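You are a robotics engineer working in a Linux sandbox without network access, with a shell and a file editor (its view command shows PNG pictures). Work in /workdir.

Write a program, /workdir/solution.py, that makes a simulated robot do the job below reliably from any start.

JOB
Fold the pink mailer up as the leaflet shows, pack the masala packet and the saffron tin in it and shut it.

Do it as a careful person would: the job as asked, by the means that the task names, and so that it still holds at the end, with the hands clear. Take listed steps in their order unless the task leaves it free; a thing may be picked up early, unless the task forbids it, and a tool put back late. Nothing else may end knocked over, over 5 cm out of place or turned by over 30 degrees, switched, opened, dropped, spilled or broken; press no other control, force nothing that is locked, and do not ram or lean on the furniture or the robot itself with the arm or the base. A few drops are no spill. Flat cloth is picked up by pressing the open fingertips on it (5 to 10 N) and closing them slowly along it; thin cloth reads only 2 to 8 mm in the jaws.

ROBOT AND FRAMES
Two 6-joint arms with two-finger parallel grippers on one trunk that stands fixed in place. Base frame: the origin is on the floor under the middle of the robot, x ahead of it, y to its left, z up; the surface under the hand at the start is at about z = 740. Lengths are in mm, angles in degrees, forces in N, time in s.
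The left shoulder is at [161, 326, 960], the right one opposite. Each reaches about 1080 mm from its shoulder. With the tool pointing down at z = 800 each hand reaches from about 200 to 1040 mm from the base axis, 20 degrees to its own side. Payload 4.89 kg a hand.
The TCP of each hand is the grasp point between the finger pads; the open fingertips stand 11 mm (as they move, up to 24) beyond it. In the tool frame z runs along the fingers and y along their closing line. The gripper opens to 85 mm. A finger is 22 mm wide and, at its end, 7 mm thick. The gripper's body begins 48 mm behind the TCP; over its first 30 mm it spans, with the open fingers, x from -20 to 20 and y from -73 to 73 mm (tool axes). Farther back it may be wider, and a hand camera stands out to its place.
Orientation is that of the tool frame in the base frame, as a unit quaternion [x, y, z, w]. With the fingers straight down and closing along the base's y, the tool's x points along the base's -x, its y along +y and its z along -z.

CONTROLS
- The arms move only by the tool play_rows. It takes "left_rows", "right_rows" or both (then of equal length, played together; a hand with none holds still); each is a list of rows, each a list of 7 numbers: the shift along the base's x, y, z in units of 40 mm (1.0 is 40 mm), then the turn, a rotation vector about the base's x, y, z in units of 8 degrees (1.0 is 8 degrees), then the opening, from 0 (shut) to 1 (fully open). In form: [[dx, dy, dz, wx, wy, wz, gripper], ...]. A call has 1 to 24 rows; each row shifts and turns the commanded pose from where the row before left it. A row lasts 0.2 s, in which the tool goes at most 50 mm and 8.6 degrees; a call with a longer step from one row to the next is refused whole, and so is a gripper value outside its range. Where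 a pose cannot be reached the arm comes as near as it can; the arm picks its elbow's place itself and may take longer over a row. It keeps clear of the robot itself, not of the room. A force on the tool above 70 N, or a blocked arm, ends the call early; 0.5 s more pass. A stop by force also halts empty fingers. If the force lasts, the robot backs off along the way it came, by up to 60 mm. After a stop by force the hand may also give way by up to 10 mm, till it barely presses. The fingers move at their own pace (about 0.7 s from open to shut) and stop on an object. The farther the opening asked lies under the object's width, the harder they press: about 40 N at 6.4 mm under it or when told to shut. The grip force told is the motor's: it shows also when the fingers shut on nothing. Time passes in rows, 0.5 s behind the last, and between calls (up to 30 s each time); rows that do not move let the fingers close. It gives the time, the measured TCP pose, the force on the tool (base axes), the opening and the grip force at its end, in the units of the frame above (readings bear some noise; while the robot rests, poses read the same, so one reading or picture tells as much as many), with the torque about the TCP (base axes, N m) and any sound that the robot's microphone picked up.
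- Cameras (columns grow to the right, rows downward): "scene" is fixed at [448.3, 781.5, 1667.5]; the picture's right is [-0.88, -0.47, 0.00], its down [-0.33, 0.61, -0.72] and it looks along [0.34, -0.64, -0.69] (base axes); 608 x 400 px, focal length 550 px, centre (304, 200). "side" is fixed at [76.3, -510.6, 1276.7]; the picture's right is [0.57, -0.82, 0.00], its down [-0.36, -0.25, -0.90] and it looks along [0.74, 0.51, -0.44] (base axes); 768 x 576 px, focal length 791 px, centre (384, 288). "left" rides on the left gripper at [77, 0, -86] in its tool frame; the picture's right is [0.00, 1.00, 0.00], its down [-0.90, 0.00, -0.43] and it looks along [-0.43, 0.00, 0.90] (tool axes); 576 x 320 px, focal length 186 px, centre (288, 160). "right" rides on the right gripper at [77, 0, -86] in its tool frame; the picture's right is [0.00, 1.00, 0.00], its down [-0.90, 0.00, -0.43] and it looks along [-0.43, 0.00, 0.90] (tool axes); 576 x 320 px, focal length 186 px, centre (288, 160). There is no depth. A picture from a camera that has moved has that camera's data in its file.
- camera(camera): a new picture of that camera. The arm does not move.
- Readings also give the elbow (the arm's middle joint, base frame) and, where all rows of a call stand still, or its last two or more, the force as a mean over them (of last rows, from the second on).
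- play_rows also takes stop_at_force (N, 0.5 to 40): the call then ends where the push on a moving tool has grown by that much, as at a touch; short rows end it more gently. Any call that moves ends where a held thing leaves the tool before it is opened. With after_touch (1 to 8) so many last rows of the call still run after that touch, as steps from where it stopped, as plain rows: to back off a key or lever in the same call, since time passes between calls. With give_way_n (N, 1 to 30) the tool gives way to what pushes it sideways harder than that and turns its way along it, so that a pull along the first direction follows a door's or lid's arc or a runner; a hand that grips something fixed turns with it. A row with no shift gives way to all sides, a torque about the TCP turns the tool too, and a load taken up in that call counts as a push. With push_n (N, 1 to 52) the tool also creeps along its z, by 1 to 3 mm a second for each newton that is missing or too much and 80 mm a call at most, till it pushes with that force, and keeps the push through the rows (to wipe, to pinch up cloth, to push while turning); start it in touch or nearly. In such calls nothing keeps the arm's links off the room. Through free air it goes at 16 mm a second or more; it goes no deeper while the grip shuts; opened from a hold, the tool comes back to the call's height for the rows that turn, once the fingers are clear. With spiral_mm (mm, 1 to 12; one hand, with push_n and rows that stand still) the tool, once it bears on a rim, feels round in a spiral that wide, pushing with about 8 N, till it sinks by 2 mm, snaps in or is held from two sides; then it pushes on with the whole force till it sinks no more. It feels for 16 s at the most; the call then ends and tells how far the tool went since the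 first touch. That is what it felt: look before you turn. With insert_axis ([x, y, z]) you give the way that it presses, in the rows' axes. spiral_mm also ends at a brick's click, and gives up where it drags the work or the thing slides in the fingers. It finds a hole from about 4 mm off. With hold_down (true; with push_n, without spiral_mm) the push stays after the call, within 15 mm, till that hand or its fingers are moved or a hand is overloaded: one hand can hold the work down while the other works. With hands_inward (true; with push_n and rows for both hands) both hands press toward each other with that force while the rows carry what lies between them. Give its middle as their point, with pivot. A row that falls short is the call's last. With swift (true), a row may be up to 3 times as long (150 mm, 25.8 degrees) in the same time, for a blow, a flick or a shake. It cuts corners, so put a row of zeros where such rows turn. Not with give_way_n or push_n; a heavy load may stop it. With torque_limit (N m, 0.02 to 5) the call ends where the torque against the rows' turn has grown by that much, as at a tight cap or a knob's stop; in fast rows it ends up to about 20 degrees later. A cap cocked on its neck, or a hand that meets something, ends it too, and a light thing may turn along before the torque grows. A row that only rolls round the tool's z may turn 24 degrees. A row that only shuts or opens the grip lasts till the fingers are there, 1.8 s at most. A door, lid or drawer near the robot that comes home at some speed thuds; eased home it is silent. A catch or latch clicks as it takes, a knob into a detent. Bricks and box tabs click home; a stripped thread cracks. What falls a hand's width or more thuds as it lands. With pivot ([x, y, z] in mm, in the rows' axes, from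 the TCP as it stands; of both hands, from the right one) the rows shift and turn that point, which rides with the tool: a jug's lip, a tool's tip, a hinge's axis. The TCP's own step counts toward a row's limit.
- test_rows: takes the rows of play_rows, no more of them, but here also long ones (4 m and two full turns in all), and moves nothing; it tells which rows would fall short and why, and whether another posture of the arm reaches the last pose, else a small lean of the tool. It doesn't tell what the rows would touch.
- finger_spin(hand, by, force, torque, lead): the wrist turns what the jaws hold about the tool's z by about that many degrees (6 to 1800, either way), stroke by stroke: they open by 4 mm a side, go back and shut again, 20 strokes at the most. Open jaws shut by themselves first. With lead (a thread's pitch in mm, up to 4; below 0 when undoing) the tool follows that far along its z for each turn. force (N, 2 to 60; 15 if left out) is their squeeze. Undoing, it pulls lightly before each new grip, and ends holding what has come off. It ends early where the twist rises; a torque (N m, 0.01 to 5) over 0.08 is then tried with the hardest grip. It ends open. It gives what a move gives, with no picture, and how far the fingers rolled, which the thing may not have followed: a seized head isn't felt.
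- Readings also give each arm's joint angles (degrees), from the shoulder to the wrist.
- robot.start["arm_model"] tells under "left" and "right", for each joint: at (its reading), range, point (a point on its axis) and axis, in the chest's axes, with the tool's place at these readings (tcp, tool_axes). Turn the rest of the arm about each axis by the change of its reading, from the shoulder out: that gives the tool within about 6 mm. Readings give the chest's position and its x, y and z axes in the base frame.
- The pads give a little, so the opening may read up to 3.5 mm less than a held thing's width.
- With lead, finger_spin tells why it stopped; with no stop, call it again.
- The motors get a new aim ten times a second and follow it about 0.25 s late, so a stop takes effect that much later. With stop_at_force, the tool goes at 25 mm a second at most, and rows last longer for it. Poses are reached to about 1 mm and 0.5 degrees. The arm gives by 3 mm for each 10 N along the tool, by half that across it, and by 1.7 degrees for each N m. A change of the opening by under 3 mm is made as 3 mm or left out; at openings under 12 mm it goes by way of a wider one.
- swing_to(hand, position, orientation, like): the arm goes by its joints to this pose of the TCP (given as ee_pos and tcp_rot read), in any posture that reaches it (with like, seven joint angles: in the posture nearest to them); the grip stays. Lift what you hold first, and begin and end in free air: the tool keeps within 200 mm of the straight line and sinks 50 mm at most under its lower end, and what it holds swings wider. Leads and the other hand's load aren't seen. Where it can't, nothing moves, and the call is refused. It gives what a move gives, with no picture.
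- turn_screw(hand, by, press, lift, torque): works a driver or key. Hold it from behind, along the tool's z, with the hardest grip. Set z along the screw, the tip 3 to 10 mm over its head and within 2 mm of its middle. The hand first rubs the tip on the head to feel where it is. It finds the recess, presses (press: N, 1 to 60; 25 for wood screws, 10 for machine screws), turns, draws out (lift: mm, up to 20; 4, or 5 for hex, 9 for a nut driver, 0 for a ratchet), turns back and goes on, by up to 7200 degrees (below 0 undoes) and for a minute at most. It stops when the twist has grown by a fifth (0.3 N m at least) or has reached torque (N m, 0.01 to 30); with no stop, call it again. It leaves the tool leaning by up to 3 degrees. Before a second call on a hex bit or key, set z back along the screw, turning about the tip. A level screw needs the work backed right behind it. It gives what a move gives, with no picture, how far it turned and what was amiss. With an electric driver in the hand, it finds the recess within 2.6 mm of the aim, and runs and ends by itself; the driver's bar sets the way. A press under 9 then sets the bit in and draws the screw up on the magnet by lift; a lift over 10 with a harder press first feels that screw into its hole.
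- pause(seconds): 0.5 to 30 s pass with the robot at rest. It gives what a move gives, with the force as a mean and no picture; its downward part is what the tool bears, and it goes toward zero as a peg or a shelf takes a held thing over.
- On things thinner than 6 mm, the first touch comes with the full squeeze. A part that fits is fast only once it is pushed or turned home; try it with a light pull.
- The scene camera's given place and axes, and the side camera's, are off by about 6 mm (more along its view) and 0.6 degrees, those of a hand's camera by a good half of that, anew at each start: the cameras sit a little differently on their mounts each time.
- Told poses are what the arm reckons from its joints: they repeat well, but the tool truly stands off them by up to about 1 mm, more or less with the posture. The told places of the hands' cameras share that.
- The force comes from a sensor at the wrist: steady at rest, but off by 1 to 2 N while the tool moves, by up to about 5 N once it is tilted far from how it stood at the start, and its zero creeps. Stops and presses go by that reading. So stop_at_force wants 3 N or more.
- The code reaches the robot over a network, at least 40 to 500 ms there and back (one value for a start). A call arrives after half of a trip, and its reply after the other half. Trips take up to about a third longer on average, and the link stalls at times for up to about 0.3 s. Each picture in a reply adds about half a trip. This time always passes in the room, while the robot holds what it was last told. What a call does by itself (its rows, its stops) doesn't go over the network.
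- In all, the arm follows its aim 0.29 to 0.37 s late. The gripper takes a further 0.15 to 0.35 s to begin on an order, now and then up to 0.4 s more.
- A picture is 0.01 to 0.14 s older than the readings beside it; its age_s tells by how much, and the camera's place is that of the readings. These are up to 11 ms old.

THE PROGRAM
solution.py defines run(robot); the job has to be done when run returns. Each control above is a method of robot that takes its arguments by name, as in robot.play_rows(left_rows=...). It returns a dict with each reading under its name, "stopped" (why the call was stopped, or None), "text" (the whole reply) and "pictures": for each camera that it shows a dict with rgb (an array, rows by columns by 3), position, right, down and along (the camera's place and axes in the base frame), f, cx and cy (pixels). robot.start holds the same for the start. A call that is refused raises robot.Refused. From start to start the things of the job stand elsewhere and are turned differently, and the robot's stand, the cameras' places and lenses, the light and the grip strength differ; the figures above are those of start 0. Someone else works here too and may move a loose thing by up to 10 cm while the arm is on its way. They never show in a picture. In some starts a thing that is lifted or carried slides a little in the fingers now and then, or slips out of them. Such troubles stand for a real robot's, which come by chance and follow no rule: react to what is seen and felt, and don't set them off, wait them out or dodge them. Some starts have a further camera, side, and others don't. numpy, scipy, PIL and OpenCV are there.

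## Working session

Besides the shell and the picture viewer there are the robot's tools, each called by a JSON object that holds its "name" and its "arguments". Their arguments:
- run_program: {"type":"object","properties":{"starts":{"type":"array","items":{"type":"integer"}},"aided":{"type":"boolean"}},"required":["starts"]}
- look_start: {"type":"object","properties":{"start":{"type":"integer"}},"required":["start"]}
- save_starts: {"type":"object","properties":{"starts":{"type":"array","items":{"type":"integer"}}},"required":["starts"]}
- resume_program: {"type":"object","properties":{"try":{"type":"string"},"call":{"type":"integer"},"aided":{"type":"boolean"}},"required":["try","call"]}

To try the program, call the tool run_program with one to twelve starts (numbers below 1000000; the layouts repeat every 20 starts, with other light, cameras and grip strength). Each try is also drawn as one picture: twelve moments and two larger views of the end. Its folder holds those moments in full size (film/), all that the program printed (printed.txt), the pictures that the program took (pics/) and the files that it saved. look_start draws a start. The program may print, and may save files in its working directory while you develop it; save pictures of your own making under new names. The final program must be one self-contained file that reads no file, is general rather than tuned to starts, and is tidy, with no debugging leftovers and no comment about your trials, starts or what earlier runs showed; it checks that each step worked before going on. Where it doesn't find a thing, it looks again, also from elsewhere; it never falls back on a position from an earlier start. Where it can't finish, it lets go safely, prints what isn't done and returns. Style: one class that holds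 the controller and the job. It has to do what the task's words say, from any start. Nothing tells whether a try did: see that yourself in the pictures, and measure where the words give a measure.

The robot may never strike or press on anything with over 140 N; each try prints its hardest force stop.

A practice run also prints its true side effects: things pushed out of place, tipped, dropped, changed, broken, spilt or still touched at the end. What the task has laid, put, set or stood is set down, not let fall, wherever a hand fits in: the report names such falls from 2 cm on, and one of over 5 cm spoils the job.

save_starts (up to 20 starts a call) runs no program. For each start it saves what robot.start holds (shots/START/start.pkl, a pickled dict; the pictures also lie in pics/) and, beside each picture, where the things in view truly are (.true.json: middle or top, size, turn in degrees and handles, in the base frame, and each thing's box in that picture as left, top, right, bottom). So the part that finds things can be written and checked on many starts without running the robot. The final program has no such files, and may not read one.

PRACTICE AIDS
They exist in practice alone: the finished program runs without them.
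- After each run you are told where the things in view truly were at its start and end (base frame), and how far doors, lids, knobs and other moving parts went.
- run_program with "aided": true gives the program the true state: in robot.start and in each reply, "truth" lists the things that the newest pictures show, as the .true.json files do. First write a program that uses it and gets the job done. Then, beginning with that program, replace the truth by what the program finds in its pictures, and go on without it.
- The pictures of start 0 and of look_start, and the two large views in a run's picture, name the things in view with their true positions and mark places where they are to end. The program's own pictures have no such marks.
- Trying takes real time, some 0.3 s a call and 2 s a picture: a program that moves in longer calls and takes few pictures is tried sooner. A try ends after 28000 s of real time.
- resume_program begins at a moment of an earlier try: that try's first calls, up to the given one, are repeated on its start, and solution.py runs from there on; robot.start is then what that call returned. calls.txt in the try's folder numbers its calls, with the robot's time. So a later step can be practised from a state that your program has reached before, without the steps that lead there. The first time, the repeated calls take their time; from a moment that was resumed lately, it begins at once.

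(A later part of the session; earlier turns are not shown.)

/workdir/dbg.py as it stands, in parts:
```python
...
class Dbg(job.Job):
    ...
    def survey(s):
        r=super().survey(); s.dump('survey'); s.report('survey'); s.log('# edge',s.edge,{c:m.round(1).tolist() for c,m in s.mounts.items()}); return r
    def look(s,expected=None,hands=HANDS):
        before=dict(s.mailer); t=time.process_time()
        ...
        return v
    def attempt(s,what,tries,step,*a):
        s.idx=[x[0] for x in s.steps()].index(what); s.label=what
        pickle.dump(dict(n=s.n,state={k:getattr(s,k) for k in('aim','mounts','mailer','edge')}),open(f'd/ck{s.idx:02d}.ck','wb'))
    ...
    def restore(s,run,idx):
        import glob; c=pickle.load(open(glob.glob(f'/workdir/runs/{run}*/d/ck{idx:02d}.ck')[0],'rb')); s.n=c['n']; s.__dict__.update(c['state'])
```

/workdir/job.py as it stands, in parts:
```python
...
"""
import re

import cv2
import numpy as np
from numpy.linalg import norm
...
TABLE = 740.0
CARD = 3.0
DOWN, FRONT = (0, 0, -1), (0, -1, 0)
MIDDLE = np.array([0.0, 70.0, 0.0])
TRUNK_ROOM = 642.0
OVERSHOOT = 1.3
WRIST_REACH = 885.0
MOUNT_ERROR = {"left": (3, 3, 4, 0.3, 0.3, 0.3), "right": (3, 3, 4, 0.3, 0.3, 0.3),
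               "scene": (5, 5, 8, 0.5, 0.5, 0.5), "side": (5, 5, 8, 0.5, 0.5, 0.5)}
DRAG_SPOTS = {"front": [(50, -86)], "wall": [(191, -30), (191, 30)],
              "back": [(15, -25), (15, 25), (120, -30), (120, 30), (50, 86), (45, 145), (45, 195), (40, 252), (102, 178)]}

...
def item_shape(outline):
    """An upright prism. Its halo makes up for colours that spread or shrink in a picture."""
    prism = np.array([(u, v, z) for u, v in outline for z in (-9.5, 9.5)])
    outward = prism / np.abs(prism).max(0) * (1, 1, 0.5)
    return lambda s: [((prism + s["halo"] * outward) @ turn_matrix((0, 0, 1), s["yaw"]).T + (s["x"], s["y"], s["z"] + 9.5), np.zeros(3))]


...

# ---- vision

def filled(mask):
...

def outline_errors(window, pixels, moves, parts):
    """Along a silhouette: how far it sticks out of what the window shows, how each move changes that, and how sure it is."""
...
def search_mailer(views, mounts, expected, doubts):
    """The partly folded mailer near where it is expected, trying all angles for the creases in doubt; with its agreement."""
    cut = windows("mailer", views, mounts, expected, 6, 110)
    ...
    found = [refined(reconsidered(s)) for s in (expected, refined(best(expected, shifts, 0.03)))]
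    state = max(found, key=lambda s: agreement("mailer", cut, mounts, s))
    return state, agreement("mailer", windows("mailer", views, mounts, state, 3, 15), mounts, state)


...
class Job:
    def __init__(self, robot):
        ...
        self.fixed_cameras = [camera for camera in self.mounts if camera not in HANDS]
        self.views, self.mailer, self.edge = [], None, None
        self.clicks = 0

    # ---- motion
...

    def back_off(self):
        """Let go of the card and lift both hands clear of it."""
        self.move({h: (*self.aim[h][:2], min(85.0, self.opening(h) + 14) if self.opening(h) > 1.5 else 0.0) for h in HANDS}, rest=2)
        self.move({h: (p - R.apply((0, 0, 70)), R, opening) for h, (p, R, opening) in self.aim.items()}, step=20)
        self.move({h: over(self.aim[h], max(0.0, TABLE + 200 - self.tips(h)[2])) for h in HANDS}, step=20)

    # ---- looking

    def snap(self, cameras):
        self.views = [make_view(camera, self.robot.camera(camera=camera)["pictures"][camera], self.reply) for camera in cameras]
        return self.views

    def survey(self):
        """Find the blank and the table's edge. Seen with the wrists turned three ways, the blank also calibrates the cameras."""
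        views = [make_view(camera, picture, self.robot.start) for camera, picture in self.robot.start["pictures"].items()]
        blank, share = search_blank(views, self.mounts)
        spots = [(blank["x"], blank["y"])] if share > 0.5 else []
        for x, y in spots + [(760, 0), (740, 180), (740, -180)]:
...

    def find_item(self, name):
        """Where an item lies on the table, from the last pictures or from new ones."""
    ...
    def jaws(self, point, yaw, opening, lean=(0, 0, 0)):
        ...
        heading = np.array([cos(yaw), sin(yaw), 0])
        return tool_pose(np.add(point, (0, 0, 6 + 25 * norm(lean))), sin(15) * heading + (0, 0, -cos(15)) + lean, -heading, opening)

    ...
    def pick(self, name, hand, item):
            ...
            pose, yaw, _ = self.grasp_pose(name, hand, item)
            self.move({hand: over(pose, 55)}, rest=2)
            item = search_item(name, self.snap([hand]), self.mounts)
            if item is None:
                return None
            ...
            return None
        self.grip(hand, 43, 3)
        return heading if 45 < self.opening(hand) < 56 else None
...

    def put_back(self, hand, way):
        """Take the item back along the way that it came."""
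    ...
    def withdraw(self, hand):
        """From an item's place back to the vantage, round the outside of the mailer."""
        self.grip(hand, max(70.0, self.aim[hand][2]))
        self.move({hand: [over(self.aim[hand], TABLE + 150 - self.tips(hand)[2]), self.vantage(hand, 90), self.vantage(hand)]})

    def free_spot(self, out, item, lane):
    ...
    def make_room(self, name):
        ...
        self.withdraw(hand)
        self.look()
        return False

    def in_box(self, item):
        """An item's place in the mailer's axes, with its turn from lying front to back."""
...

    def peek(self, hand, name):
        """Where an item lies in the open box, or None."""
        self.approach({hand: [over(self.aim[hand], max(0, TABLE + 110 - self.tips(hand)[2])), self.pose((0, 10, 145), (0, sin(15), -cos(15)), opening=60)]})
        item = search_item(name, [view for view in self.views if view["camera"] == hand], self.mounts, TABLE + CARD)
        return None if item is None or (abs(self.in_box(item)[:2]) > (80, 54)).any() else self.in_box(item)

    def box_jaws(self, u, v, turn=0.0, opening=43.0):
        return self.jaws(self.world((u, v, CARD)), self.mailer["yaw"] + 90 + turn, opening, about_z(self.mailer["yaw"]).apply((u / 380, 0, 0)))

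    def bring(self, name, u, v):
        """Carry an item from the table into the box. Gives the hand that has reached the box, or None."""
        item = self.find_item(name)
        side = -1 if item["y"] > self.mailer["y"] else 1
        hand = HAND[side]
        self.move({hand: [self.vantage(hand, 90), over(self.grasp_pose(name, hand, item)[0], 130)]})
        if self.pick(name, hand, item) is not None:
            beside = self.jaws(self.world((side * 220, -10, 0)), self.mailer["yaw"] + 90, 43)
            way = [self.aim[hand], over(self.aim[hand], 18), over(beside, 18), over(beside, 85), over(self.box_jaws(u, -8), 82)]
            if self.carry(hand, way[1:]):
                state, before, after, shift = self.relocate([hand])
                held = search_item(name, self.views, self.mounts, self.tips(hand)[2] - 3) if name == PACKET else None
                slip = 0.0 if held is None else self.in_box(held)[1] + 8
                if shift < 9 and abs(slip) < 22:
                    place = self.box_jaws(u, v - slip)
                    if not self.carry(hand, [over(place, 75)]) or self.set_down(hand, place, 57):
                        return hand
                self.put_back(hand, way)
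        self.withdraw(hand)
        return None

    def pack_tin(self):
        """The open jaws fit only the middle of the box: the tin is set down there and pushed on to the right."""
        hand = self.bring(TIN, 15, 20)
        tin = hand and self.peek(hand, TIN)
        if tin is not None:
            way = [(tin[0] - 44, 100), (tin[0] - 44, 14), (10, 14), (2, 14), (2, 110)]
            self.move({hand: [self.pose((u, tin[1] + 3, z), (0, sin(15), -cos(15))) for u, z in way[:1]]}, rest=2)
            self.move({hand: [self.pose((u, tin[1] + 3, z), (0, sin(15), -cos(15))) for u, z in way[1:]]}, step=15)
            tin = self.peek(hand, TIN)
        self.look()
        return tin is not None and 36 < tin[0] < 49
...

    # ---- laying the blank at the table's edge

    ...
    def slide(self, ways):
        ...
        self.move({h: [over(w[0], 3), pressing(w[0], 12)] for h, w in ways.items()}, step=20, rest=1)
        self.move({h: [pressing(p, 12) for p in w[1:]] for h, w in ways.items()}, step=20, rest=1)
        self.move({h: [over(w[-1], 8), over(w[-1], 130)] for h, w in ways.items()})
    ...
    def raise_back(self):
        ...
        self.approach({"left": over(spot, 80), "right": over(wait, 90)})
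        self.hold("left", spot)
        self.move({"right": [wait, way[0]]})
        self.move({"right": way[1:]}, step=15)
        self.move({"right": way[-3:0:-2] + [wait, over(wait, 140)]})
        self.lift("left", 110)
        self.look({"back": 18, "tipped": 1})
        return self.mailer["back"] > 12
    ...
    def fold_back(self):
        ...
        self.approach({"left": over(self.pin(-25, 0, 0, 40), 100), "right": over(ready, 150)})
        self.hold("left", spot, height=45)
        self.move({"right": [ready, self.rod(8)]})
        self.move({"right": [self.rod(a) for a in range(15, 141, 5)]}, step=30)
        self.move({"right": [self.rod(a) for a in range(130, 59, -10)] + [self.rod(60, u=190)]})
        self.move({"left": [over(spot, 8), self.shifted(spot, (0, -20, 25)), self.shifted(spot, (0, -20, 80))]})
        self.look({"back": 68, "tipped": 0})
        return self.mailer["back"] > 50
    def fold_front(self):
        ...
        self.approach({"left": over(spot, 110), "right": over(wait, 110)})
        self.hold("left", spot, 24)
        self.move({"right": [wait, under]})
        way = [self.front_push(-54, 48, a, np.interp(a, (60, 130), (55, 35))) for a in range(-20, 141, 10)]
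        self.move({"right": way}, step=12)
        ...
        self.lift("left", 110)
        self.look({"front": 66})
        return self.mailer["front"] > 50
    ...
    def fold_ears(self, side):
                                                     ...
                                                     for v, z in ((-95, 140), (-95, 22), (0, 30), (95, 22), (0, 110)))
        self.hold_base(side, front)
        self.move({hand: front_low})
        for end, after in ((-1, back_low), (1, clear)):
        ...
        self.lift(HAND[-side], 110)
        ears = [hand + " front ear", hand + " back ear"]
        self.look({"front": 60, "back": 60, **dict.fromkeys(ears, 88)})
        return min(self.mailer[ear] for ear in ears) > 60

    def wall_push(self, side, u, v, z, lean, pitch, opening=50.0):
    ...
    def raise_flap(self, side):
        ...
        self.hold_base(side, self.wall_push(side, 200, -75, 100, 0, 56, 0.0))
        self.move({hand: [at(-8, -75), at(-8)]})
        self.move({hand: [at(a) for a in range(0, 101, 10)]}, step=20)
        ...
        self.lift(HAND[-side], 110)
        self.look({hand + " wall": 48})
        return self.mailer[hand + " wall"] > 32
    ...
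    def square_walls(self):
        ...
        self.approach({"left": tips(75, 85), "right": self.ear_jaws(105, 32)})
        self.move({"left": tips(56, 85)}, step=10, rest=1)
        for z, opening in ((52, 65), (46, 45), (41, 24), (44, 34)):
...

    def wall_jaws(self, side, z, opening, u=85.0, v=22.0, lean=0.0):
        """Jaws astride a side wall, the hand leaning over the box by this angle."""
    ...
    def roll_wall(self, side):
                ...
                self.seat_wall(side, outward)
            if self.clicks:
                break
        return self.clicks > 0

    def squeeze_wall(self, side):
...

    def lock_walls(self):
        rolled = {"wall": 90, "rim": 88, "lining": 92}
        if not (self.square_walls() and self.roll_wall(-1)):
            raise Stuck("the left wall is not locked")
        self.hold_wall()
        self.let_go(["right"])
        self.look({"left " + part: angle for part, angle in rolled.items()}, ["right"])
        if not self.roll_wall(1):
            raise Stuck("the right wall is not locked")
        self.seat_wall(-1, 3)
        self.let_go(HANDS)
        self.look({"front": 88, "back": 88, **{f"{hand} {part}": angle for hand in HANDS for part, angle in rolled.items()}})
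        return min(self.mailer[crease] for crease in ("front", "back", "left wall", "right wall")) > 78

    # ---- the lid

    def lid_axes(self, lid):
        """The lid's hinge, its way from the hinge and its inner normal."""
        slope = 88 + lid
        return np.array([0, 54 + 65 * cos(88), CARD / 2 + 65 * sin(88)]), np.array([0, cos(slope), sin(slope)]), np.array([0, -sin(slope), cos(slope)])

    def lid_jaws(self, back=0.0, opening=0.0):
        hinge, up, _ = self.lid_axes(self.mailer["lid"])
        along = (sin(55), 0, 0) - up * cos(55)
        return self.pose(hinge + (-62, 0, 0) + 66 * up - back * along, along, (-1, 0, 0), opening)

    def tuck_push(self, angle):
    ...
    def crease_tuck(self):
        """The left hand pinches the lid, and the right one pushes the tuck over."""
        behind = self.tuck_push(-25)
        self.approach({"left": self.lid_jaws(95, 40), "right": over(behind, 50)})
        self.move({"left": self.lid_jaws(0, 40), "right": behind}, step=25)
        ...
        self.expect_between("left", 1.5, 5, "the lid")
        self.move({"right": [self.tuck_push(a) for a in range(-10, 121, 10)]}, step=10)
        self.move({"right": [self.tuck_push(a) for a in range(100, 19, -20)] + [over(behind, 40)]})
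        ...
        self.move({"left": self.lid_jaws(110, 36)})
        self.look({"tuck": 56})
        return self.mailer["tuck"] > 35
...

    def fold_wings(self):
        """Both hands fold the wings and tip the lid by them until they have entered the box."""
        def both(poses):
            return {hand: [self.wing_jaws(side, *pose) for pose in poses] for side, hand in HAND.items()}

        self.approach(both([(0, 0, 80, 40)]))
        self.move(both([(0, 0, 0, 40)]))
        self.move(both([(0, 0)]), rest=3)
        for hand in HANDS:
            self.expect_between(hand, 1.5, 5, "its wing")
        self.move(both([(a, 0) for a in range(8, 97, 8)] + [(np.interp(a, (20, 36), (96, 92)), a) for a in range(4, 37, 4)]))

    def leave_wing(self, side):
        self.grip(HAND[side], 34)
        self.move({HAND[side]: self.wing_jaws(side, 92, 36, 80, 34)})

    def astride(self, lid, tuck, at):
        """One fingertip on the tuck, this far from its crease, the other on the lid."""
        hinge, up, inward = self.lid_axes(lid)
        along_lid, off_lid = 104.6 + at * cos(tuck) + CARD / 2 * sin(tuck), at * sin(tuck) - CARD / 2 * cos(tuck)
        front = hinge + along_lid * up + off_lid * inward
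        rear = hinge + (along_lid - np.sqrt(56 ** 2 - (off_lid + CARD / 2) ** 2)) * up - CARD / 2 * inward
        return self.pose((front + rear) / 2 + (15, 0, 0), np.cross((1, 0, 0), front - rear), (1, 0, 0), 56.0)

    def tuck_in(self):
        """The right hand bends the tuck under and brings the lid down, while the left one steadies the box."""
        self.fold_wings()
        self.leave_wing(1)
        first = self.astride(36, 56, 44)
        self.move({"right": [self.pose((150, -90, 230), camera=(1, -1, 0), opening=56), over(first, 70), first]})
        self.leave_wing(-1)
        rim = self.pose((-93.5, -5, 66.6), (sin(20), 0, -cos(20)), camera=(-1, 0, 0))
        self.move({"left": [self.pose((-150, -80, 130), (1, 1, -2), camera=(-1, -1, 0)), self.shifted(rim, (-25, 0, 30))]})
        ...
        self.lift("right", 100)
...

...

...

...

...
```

```bash
cd /workdir
python3 - <<'E'
s=open('job.py').read()
def rep(a,b,n=1):
    global s
    assert s.count(a)==n,(s.count(a),a)
    s=s.replace(a,b)
def between(a,b,new):
    global s
    i=s.index(a); j=s.index(b,i); s=s[:i]+new+s[j:]
rep("import re\n\nimport cv2","import re\nfrom contextlib import suppress\n\nimport cv2")
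rep("CARD = 3.0\n","CARD = 3.0\nITEM_HEIGHT = 19.0\nGRIP_HEIGHT = 4.5\nSQUEEZE = 43.0\n")
rep("WRIST_REACH = 885.0\n","WRIST_REACH = 885.0\nASTRIDE = 46.0\nSET_DOWN = {TIN: (15, 20), PACKET: (-19, 3)}\nPACKED = {TIN: (42, 20), PACKET: (-19, 3)}\n")
rep("for z in (-9.5, 9.5)])","for z in (-ITEM_HEIGHT / 2, ITEM_HEIGHT / 2)])")
rep("""    return lambda s: [((prism + s["halo"] * outward) @ turn_matrix((0, 0, 1), s["yaw"]).T + (s["x"], s["y"], s["z"] + 9.5), np.zeros(3))]
""","""    prism += (0, 0, ITEM_HEIGHT / 2)
    return lambda s: [((prism + s["halo"] * outward) @ turn_matrix((0, 0, 1), s["yaw"]).T + (s["x"], s["y"], s["z"]), np.zeros(3))]
""")
rep("""        self.views, self.mailer, self.edge = [], None, None
""","""        self.views, self.mailer, self.edge = [], None, None
        self.expected = {}
""")
between("    def back_off(self):","    # ---- looking",'''    def back_off(self):
        """Set down what a hand carries, let go of the card, and lift the hands clear of it."""
        low = [hand for hand in HANDS if self.tips(hand)[2] < TABLE + 190]
        for hand in low:
            with suppress(Stuck):
                if self.has_item(hand):
                    self.move({hand: over(self.aim[hand], TABLE - self.tips(hand)[2])}, step=10, stop_at_force=4)
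                if self.opening(hand) > 1.5:
                    self.grip(hand, np.clip(self.opening(hand) + 10, 55, 85))
        for hand in low:
            with suppress(Stuck):
                p, R, opening = self.aim[hand]
                self.move({hand: (p - R.apply((0, 0, 70)), R, opening)}, step=20)
            with suppress(Stuck):
                self.move({hand: over(self.aim[hand], max(0.0, TABLE + 200 - self.tips(hand)[2]))}, step=20)

''')
between("    def survey(self):","    def find_item(self",'''    def view_of(self, camera):
        return [view for view in self.views if view["camera"] == camera]

    def survey(self):
        """Find the blank and the table's edge. Seen with the wrists turned three ways, the blank also calibrates the cameras."""
        self.mounts = {camera: np.zeros(6) for camera in self.mounts}
        first = self.snap(self.mounts)
        blank, share = search_blank(first, self.mounts)
        for x, y in ([(blank["x"], blank["y"])] if share > 0.5 else []) + [(760, 0), (740, 180), (740, -180)]:
            overhead = []
            for outward, height in ((1, 250), (0, 250), (-1, 120)):
                self.move({hand: tool_pose(np.array([np.clip(x, 720, 770), np.clip(y, -120, 120) - 160 * side, TABLE + height]),
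                                           camera=(abs(outward) - 1, -side * outward, 0)) for side, hand in HAND.items()}, rest=2)
                overhead += self.snap(HANDS)
            blank, share = search_blank(first + overhead, self.mounts)
            self.edge = table_edge(overhead[:2], self.mounts)
            self.move({hand: self.vantage(hand) for hand in HANDS}, rest=2)
            if share > 0.6:
                views = overhead + self.snap(self.mounts)
                self.mailer, self.mounts = fit("mailer", views, self.mounts, blank, {"x": 20, "y": 20, "yaw": 8}, loose=tuple(self.mounts))
                self.edge, self.views = table_edge(overhead[:2], self.mounts), views
                return min(match(views[i:i + 2], self.mounts, self.mailer) for i in range(0, 8, 2)) > 0.9
        return False

    def look(self, hands=HANDS):
        """Stand back and measure the mailer's place and creases, starting from the angles that the last moves should have left."""
        for away in (0, 60, 120):
            self.move({hand: self.vantage(hand, away) for hand in hands}, rest=2)
            views = self.snap([*hands, *self.fixed_cameras])
            guess = {**self.mailer, **self.expected}
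            if max(guess[crease] for crease in FLAT) < 8:
                state = fit("mailer", views, self.mounts, search_blank(views, self.mounts)[0], {"x": 20, "y": 20, "yaw": 8})[0]
            else:
                state = search_mailer(views, self.mounts, guess, [c for c in self.expected if c in FLAT])
            if match(views, self.mounts, state) > 0.75:
                self.mailer, self.expected = state, {}
                return
        raise Unfinished("the mailer is not to be seen")

    def moved(self):
        """Whether new pictures, from where the hands are, show the mailer away from its known place."""
        views = self.snap(self.mounts)
        state = fit("mailer", views, self.mounts, self.mailer, {"x": 30, "y": 30, "yaw": 10}, (8, 4, 2))[0]
        cut = windows("mailer", views, self.mounts, self.mailer, 4, 30)
        before, after = (agreement("mailer", cut, self.mounts, s) for s in (self.mailer, state))
        shift = np.hypot(state["x"] - self.mailer["x"], state["y"] - self.mailer["y"]) + 2 * abs(state["yaw"] - self.mailer["yaw"])
        return before < 0.6 or shift > 9 and after > before + 0.03

    def confirm(self):
        if self.moved():
            raise Stuck("the mailer has been moved")

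    def approach(self, ways):
        self.move(ways, rest=2)
        self.confirm()

''')
rep('''def outline_errors(''','''def match(views, mounts, mailer):
    return agreement("mailer", windows("mailer", views, mounts, mailer, 3, 15), mounts, mailer)


def outline_errors(''')
rep('''creases in doubt; with its agreement."""''','''creases in doubt."""''')
rep('''    state = max(found, key=lambda s: agreement("mailer", cut, mounts, s))
    return state, agreement("mailer", windows("mailer", views, mounts, state, 3, 15), mounts, state)
''','''    return max(found, key=lambda s: agreement("mailer", cut, mounts, s))
''')
rep("(0, 0, 6 + 25 * norm(lean))","(0, 0, GRIP_HEIGHT + 25 * norm(lean))")
rep('''            self.move({hand: over(pose, 55)}, rest=2)
            item = search_item(name, self.snap([hand]), self.mounts)
''','''            self.approach({hand: over(pose, 55)})
            item = search_item(name, self.view_of(hand), self.mounts)
''')
between("        self.grip(hand, 43, 3)","    def put_back(",'''        self.grip(hand, SQUEEZE, 3)
        return heading if self.has_item(hand) else None

    def has_item(self, hand):
        return self.aim[hand][2] == SQUEEZE and 45 < self.opening(hand) < 56

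    def carry(self, hand, way):
        """Whether the item is still in the jaws at the end of this way."""
        return self.move({hand: way}, step=25, rest=2, carrying=True) and self.has_item(hand)

    def set_down(self, hand, pose, opening):
        """Lower the held item until it touches, and let go of it, unless it stops too high to be on the floor."""
        self.move({hand: over(pose, -4)}, step=10, stop_at_force=4)
        if self.has_item(hand) and self.aim[hand][0][2] > pose[0][2] + ITEM_HEIGHT:
            return False
        self.grip(hand, opening)
        self.move({hand: over(self.aim[hand], 30)})
        return True

''')
rep('''        """From an item's place back to the vantage, round the outside of the mailer."""
        self.grip(hand, max(70.0, self.aim[hand][2]))
        self.move({hand: [over(self.aim[hand], TABLE + 150 - self.tips(hand)[2]), self.vantage(hand, 90), self.vantage(hand)]})
''','''        """From an item's place back toward the vantage, round the outside of the mailer."""
        if self.aim[hand][2] == SQUEEZE:
            self.grip(hand, min(85.0, self.opening(hand) + 10))
        self.move({hand: [over(self.aim[hand], TABLE + 150 - self.tips(hand)[2]), self.vantage(hand, 90)]})
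''')
between("    def in_box(self, item):","    # ---- laying the blank",'''    def peek(self, hand, name):
        """An item's place in the open box and its turn from lying front to back, or None."""
        self.approach({hand: self.pose((0, 28, 200), (0, sin(10), -cos(10)), opening=60)})
        item = search_item(name, self.view_of(hand), self.mounts, TABLE + CARD)
        if item is None:
            return None
        u, v, _ = self.local(np.array([item["x"], item["y"], TABLE]))
        return (u, v, wrap(item["yaw"] - self.mailer["yaw"] - 90, 180)) if abs(u) < 80 and abs(v) < 54 else None

    def box_jaws(self, u, v):
        return self.jaws(self.world((u, v, CARD)), self.mailer["yaw"] + 90, SQUEEZE, about_z(self.mailer["yaw"]).apply((u / 380, 0, 0)))

    def off_centre(self, name, hand):
        """How far toward the lid the held item's middle lies from the fingertips, by the last picture."""
        x, y, z = tips = self.tips(hand)
        guess = {"x": x, "y": y, "z": z - GRIP_HEIGHT, "yaw": self.mailer["yaw"] + 90, "halo": 0.0}
        item = fit(name, self.view_of(hand), self.mounts, guess, {"x": 8, "y": 3, "z": 8, "halo": 0.4}, (4, 2, 1))[0]
        return self.local(np.array([item["x"], item["y"], z]))[1] - self.local(tips)[1]

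    def bring(self, name):
        """Carry an item from the table into the box: low as far as the box's side, then over the wall."""
        item = self.find_item(name)
        side = -1 if item["y"] > self.mailer["y"] else 1
        hand, (u, v) = HAND[side], SET_DOWN[name]
        self.move({hand: [self.vantage(hand, 90), over(self.grasp_pose(name, hand, item)[0], 130)]})
        if self.pick(name, hand, item) is not None:
            beside = self.jaws(self.world((side * 220, -5, 0)), self.mailer["yaw"] + 90, SQUEEZE)
            way = [self.aim[hand], over(self.aim[hand], 18), over(beside, 18), over(beside, 90), over(self.box_jaws(u, -5), 87)]
            if self.carry(hand, way[1:]):
                moved, offset = self.moved(), self.off_centre(name, hand)
                place = self.box_jaws(u, v - offset)
                if moved or abs(offset) > 12 or self.carry(hand, [over(place, 82)]) and not self.set_down(hand, place, 57):
                    self.put_back(hand, way)
        self.withdraw(hand)

    def steady(self, side):
        """The hand of this side presses on its wall's rim."""
        rim = self.pose((side * 93.5, -5, 66.6), (-side * sin(20), 0, -cos(20)), camera=(side, 0, 0))
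        self.move({HAND[side]: [self.pose((side * 150, -80, 130), (-side, 1, -2), camera=(side, -1, 0)), self.shifted(rim, (side * 25, 0, 30))]})
        self.move({HAND[side]: [over(rim, 12), over(rim, 3), pressing(rim, 14)]}, step=10, rest=1)

    def drag(self, hand, start, goal):
        """Slide an item over the box's floor, the shut fingertips pressing on its top."""
        first, last = (self.pose((u, v, CARD + ITEM_HEIGHT), (u / 380, sin(15), -cos(15)), toward=DOWN) for u, v in (start, goal))
        self.move({hand: [over(first, 110), over(first, 20)]})
        self.move({hand: [over(first, 3), pressing(first, 8)]}, step=10, rest=1)
        self.move({hand: pressing(last, 8)}, step=6, rest=1)
        self.move({hand: [over(last, 10), over(last, 130)]})

    def pack(self, name, side):
        """Look into the box and do what is due. The open jaws fit only its middle, so the tin is set down there and slid aside."""
        self.fetch_box()
        lying = self.peek(HAND[side], name)
        packed = lying is not None and well_placed(name, *lying)
        if lying is None:
            self.look()
            self.bring(name)
        elif name == TIN and not packed:
            self.drag(HAND[side], lying[:2], PACKED[name])
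        elif not packed:
            self.steady(-side)
            self.drag(HAND[side], lying[:2], PACKED[name])
            self.lift(HAND[-side], 100)
        self.look()
        return packed

''')
rep('''# ---- vision
''','''def well_placed(name, u, v, turn):
    """Whether an item in the box leaves room for the wings and the tuck, and the tin for the packet too."""
    if name == TIN:
        return 37 < u < 48 and v > -15
    across, along = abs(sin(turn)), abs(cos(turn))
    return abs(u) + 44 * across + 25 * along < 72 and v - 44 * along - 25 * across > -47


# ---- vision
''')
rep("for p in w[1:]] for h, w in ways.items()}, step=20, rest=1)","for p in w[1:]] for h, w in ways.items()}, step=14, rest=1)")
# expected angles are declared where the bending begins
rep('''        self.hold("left", spot)
        self.move({"right": [wait, way[0]]})''','''        self.hold("left", spot)
        self.expected = {"back": 18, "tipped": 1}
        self.move({"right": [wait, way[0]]})''')
rep('self.look({"back": 18, "tipped": 1})','self.look()')
rep('''        self.hold("left", spot, height=45)
''','''        self.hold("left", spot, height=45)
        self.expected = {"back": 68, "tipped": 0}
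''')
rep('self.look({"back": 68, "tipped": 0})','self.look()')
rep('''        self.hold("left", spot, 24)
''','''        self.hold("left", spot, 24)
        self.expected = {"front": 66}
''')
rep('self.look({"front": 66})','self.look()')
rep('''        self.hold_base(side, front)
''','''        ears = [hand + " front ear", hand + " back ear"]
        self.hold_base(side, front)
        self.expected = {"front": 60, "back": 60, **dict.fromkeys(ears, 88)}
''')
rep('''        ears = [hand + " front ear", hand + " back ear"]
        self.look({"front": 60, "back": 60, **dict.fromkeys(ears, 88)})''','''        self.look()''')
rep('''        self.move({hand: [at(-8, -75), at(-8)]})''','''        self.expected = {hand + " wall": 48}
        self.move({hand: [at(-8, -75), at(-8)]})''')
rep('self.look({hand + " wall": 48})','self.look()')
between('''        self.move({"left": tips(56, 85)}, step=10''',"    def wall_jaws(",'''        self.expected = {"front": 87, "back": 87, "left wall": 33}
        self.move({"left": tips(56, 85)}, step=10, rest=1)
        for z, opening in ((52, 65), (46, 45), (41.5, 24)):
            self.move({"left": tips(z, opening)}, rest=2)
        self.move({"right": self.ear_jaws(22, 32)}, step=25)
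        self.grip("right", 0, 3)
        self.expect_between("right", 1.5, 7, "the ears")
        self.lift("left", 110)
        self.tow("right")
        self.move({"right": over(self.aim["right"], -5)})
        self.look(["left"])
        if min(self.mailer["front"], self.mailer["back"]) < 78:
            raise Stuck("the long walls do not stand upright")

    def tow(self, hand):
        """Slide the held mailer to its working place: square, in the middle and clear of the table's edge."""
        p, R, opening = self.aim[hand]
        held, turn = self.local(p), about_z(-90 - self.mailer["yaw"])
        self.mailer = {**self.mailer, "x": self.edge + INSET, "y": 0.0, "yaw": -90.0}
        self.move({hand: (self.world(held), turn * R, opening)}, step=15)

''')
rep("TRUNK_ROOM = 642.0\n","TRUNK_ROOM = 642.0\nINSET = 70.0\n")
rep('''        hand = HAND[side]
        way = [self.wall_push(side, 88 + 112''','''        hand = HAND[side]
        self.expected.update({hand + " wall": 90, hand + " rim": 88, hand + " lining": 92})
        way = [self.wall_push(side, 88 + 112''')
rep('''            if self.clicks:
                break
        return self.clicks > 0
''','''            if self.clicks:
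                return
        raise Stuck(f"the {hand} wall's tabs do not click")
''')
between("    def lock_walls(self):","    # ---- the lid",'''    def lock_walls(self):
        if self.mailer["left rim"] > 25:
            raise Unfinished("a side wall is left half rolled")
        self.square_walls()
        self.roll_wall(-1)
        self.hold_wall()
        self.let_go(["right"])
        self.look(["right"])
        self.roll_wall(1)
        self.seat_wall(-1, 3)
        self.let_go(HANDS)
        self.expected.update(front=88, back=88)
        self.look()
        return min(self.mailer[crease] for crease in ("front", "back", "left wall", "right wall")) > 78

    def fetch_box(self):
        """Bring the open box back by its left wall if it has left its working place."""
        if np.hypot(self.mailer["x"] - self.edge - INSET, self.mailer["y"]) + 3 * abs(wrap(self.mailer["yaw"] + 90)) > 45:
            self.approach({"left": [self.wall_jaws(-1, z, 40, v=v) for z, v in ((130, -30), (85, 8))]})
            self.move({"left": self.wall_jaws(-1, 28, 40, v=8)}, step=15)
            self.hold_wall()
            self.tow("left")
            self.let_go(["left"])
            self.look()

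''')
rep('''        behind = self.tuck_push(-25)
''','''        self.fetch_box()
        behind = self.tuck_push(-25)
''')
rep('''        self.move({"right": [self.tuck_push(a) for a in range(-10''','''        self.expected = {"tuck": 56}
        self.move({"right": [self.tuck_push(a) for a in range(-10''')
rep('self.look({"tuck": 56})','self.look()')
between("    def fold_wings(self):","    # ---- the job",'''    def fold_wings(self):
        """Both hands fold the wings and tip the lid by them until they have entered the box."""
        def both(poses):
            return {hand: [self.wing_jaws(side, max(wing, self.mailer[hand + " wing"]), *rest) for wing, *rest in poses] for side, hand in HAND.items()}

        self.fetch_box()
        lid = self.mailer["lid"]
        self.approach(both([(0, lid, 80, 40)]))
        self.move(both([(0, lid, 0, 40)]))
        self.move(both([(0, lid)]), rest=3)
        for hand in HANDS:
            self.expect_between(hand, 1.5, 5, "its wing")
        self.expected = dict(TUCKED)
        self.move(both([(a, 0) for a in range(0, 97, 8)] + [(np.interp(a, (20, 36), (96, 92)), a) for a in range(4, 37, 4)]))

    def leave_wing(self, side):
        self.grip(HAND[side], 34)
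        self.move({HAND[side]: self.wing_jaws(side, 92, 36, 80, 34)})

    def astride(self, lid, tuck, at=36.0):
        """One fingertip on the tuck, this far from its crease, the other on the lid."""
        hinge, up, inward = self.lid_axes(lid)
        along_lid, off_lid = 104.6 + at * cos(tuck) + CARD / 2 * sin(tuck), at * sin(tuck) - CARD / 2 * cos(tuck)
        front = hinge + along_lid * up + off_lid * inward
        rear = hinge + (along_lid - np.sqrt(ASTRIDE ** 2 - (off_lid + CARD / 2) ** 2)) * up - CARD / 2 * inward
        return self.pose((front + rear) / 2 + (15, 0, 0), np.cross((1, 0, 0), front - rear), (1, 0, 0), ASTRIDE)

    def tuck_in(self):
        """The right hand bends the tuck under and brings the lid down, while the left one steadies the box."""
        entered = self.mailer["lid"] > 28 and min(self.mailer[hand + " wing"] for hand in HANDS) > 75
        lid, tuck = self.mailer["lid"] + 3 if entered else 36, self.mailer["tuck"]
        if not entered:
            self.fold_wings()
            self.leave_wing(1)
        first = self.astride(lid, tuck)
        way = {"right": [self.pose((150, -90, 230), camera=(1, -1, 0), opening=ASTRIDE), over(first, 70), over(first, 25)]}
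        (self.approach if entered else self.move)(way)
        self.expected = dict(TUCKED)
        self.move({"right": first})
        if not entered:
            self.leave_wing(-1)
        self.steady(-1)
        way = [*np.linspace((lid, tuck, 36), (48, 120, 36), 12), (53, 122, 36), (58, 122, 35), (63, 119, 32), (68, 112, 26), (73, 103, 19), (78, 94, 12)]
        self.move({"right": [self.astride(*point) for point in way]}, step=5, rest=1)
        self.lift("right", 100)
        self.lift("left", 100)
        self.look()
        return self.mailer["lid"] > 55 and self.mailer["tuck"] > 92 and min(self.mailer[hand + " wing"] for hand in HANDS) > 75

    def press_lid(self):
        above, near, home = (self.pose((0, -30, z), (0, sin(10), -cos(10))) for z in (170, 115, 61))
        self.approach({"right": [above, near]})
        self.expected = {"lid": 90, "tuck": 90}
        self.move({"right": home}, step=6, rest=2)
        height = self.tips("right")[2] - TABLE
        self.lift("right", 100)
        self.look()
        return height < 71 and self.mailer["lid"] > 84

''')
rep("DRAG_SPOTS = {",'TUCKED = {"lid": 68, "tuck": 104, "left wing": 89, "right wing": 89}\nDRAG_SPOTS = {')
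rep('("find the blank", 1,','("find the blank", 4,')
rep('("roll the side walls in", 1,','("roll the side walls in", 3,')
rep('("pack the tin", 5, self.pack_tin)','("pack the tin", 10, self.pack, TIN, 1)')
rep('("pack the packet", 5, self.pack_packet)','("pack the packet", 10, self.pack, PACKET, -1)')
rep('("tuck the lid in", 1,','("tuck the lid in", 4,')
between("    def run(self, first=0):","\n\ndef run(robot):",'''    def run(self):
        steps = self.steps()
        for index, step in enumerate(steps):
            try:
                self.attempt(*step)
            except (Unfinished, Stuck, self.robot.Refused) as trouble:
                print(f"Stopped at '{step[0]}': {trouble}. Not done: {', '.join(s[0] for s in steps[index:])}.")
                with suppress(self.robot.Refused):
                    self.back_off()
                return
        print("The mailer is folded, packed and shut.")
''')
open('job.py','w').write(s)

d=open('dbg.py').read()
s=d
between("    def look(s,","    def attempt(",'''    def look(s,hands=HANDS):
        before=dict(s.mailer); expected=dict(s.expected); t=time.process_time()
        try: super().look(hands)
        finally: s.dump('look',before=before,expected=expected); s.report(f'({time.process_time()-t:.1f}s) look')
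    def moved(s):
        r=super().moved(); t=s.tstate(); m=s.mailer; fr=sys._getframe(1)
        while fr.f_code.co_name in('confirm','approach','hold','hold_base'): fr=fr.f_back
        s.log(f"#c {s.n} {fr.f_code.co_name}{s.nlook} {r} {match(s.views,s.mounts,m):.2f}"+(f" true {np.hypot(m['x']-t['x'],m['y']-t['y'])+2*abs(wrap(m['yaw']-t['yaw'])):.1f}" if t else '')); return r
    def item(s,n):
        t=s.th.get(n); return f" true {s.local(np.array(t['centre']))} {wrap(t['yaw']-s.mailer['yaw']-90,180):.0f} tilt {t['tilt']}" if t and n in s.fresh else ''
    def peek(s,hand,name):
        r=super().peek(hand,name); s.log(f"#i peek {name[:3]} {r and np.array(r)}"+s.item(name)); return r
    def off_centre(s,name,hand):
        r=super().off_centre(name,hand); s.log(f"#i held {name[:3]} {r:.1f} tips {s.local(s.tips(hand))}"+s.item(name)); return r
    def snap(s,cameras):
        v=super().snap(cameras); name=sys._getframe(1).f_code.co_name
        if name not in ('look','survey'): s.dump(name)
        return v
    first=0
    def steps(s): return super().steps()[s.first:]
''')
rep("[x[0] for x in s.steps()].index(what)","[x[0] for x in job.Job.steps(s)].index(what)")
rep("s.n=c['n']; s.__dict__.update(c['state'])","s.n=c['n']; s.__dict__.update(c['state']); s.first=idx")
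rep("r=super().survey(); s.dump('survey'); s.report('survey');","r=super().survey(); s.dump('survey'); s.report('survey'); s.log('#s',[round(float(match(s.views[i:i+2],s.mounts,s.mailer)),3) for i in range(0,8,2)]);")
open('dbg.py','w').write(s)
s=open('sol_resume.py').read().replace("; d.run(first=cfg[1])\n    else: d.run()","\n    d.run()"); open('sol_resume.py','w').write(s)
E
python3 -c "
import glob
from vv import *
for f in sorted(glob.glob('runs/03[35]*/d/01_survey.pkl')):
    d=loadf(f); v=d['views']; print(f[5:16],[round(float(match(v[i:i+2],d['mounts'],d['mailer'])),3) for i in range(0,8,2)])
"; cat sol_resume.py; python3 -m pyflakes job.py 2>/dev/null; sed -n 1,200p ghost.py | head -60
```

```text
033_start20 [0.966, 0.982, 0.983, 0.955]
033_start21 [0.959, 0.98, 0.973, 0.972]
033_start23 [0.976, 0.982, 0.985, 0.96]
033_start26 [0.978, 0.98, 0.95, 0.961]
033_start27 [0.974, 0.982, 0.986, 0.955]
033_start28 [0.974, 0.979, 0.985, 0.948]
035_start30 [0.975, 0.978, 0.984, 0.971]
035_start38 [0.973, 0.98, 0.971, 0.963]
035_start39 [0.976, 0.978, 0.986, 0.971]
035_start40 [0.961, 0.981, 0.984, 0.966]
035_start41 [0.955, 0.977, 0.961, 0.972]
035_start42 [0.969, 0.984, 0.953, 0.966]
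import sys; sys.path.insert(0,'/workdir')
from dbg import *
def run(robot):
    st=re.search(r'start(\d+)',os.getcwd()).group(1); cfg=eval(open('/workdir/resume.cfg').read()).get(int(st))
    d=Dbg(robot)
    if cfg and robot.start['t']>0: d.restore(f'{cfg[0]:03d}_start{st}',cfg[1])
    d.run()
from dbg import *
class Ghost(job.Job):
    def __init__(s,robot,x,y,edge):
        super().__init__(robot); s.rec=[]; s.edge=edge; s.mailer=dict(x=x,y=y,yaw=-90.,tipped=0,**FLAT)
    def move(s,ways,*a,**k):
        fr=sys._getframe(1)
        while fr.f_code.co_name in('move','grip','lift','hold'): fr=fr.f_back
        for h,w in ways.items():
            w=w if isinstance(w,list) else [w]
            for p in w: s.rec.append((h,fr.f_code.co_name,p))
            s.aim[h]=w[-1]
        s.clicks=1; return True
    def look(s,expected=None,hands=HANDS):
        s.move({h:s.vantage(h) for h in hands}); s.mailer.update(expected or {})
    def place(s,slack=1,nearest=TRUNK_ROOM): s.mailer['x']=s.edge+np.clip(nearest-s.edge,20,75); return True
    def confirm(s,*a,**k): pass
    def opening(s,h): return 10.
    def tips(s,h): p,R,o=s.aim[h]; return p+R.apply((0,0,reach(o)))
    def expect_between(s,*a): pass
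    def record(s,first=4):
        for st in s.steps()[first:]:
            if 'pack' not in st[0]: st[2](*st[3:])
        return s.rec
def probe(d,hand,poses):
    last=d.aim[hand]; rows=[]
    for p in poses:
        rows.append([*((p[0]-last[0])/40).tolist(),*((p[1]*last[1].inv()).as_rotvec(degrees=True)/8).tolist(),float(p[2]/85)]); last=p
    try: return d.raw.test_rows(**{hand+'_rows':rows})['text']
    except d.raw.Refused as e: return 'refused '+str(e)
def check(d,x,y,edge):
    g=Ghost(d.raw,x,y,edge); rec=g.record(); d.log('ghost',x,y,edge)
    for hand in HANDS:
        L=[(n,p) for h,n,p in rec if h==hand]; groups=[]
        for n,p in L:
            if groups and groups[-1][0]==n and len(groups[-1][1])<20: groups[-1][1].append(p)
            else: groups.append((n,[p]))
        for n,ps in groups:
            t=probe(d,hand,ps)
            if 'short' in t or 'refused' in t: d.log(' ',hand,n,len(ps),t[:420].replace('\n',' '))
```

```bash
cd /workdir && ls && wc -l job.py job_v034.py dbg.py sol_resume.py && cat sol_resume.py && cat resume.cfg
```

```text
__pycache__
c1.py
c2.py
c3.py
c4.py
c5.py
c6.py
cal.py
cal2.py
cal3.py
cal4.py
cal5.py
ck
dbg.py
dbg_old.py
dev.py
dry
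flt.py
ghost.py
ik1.py
job.py
job_old.py
job_v034.py
kchk.py
kin.py
lg.py
lsim.py
mock.py
pics
resume.cfg
runs
seq.py
sheet.py
shots
sol_resume.py
solution.py
start0
t1.py
t2.py
t3.py
t4.py
t5.py
util.py
v
vdev.py
vis.py
vv.py
  1128 job.py
  1042 job_v034.py
   106 dbg.py
     7 sol_resume.py
  2283 total
import sys; sys.path.insert(0,'/workdir')
from dbg import *
def run(robot):
    st=re.search(r'start(\d+)',os.getcwd()).group(1); cfg=eval(open('/workdir/resume.cfg').read()).get(int(st))
    d=Dbg(robot)
    if cfg and robot.start['t']>0: d.restore(f'{cfg[0]:03d}_start{st}',cfg[1])
    d.run()
{22:(30,13),25:(30,11),24:(30,11),31:(30,11)}
```

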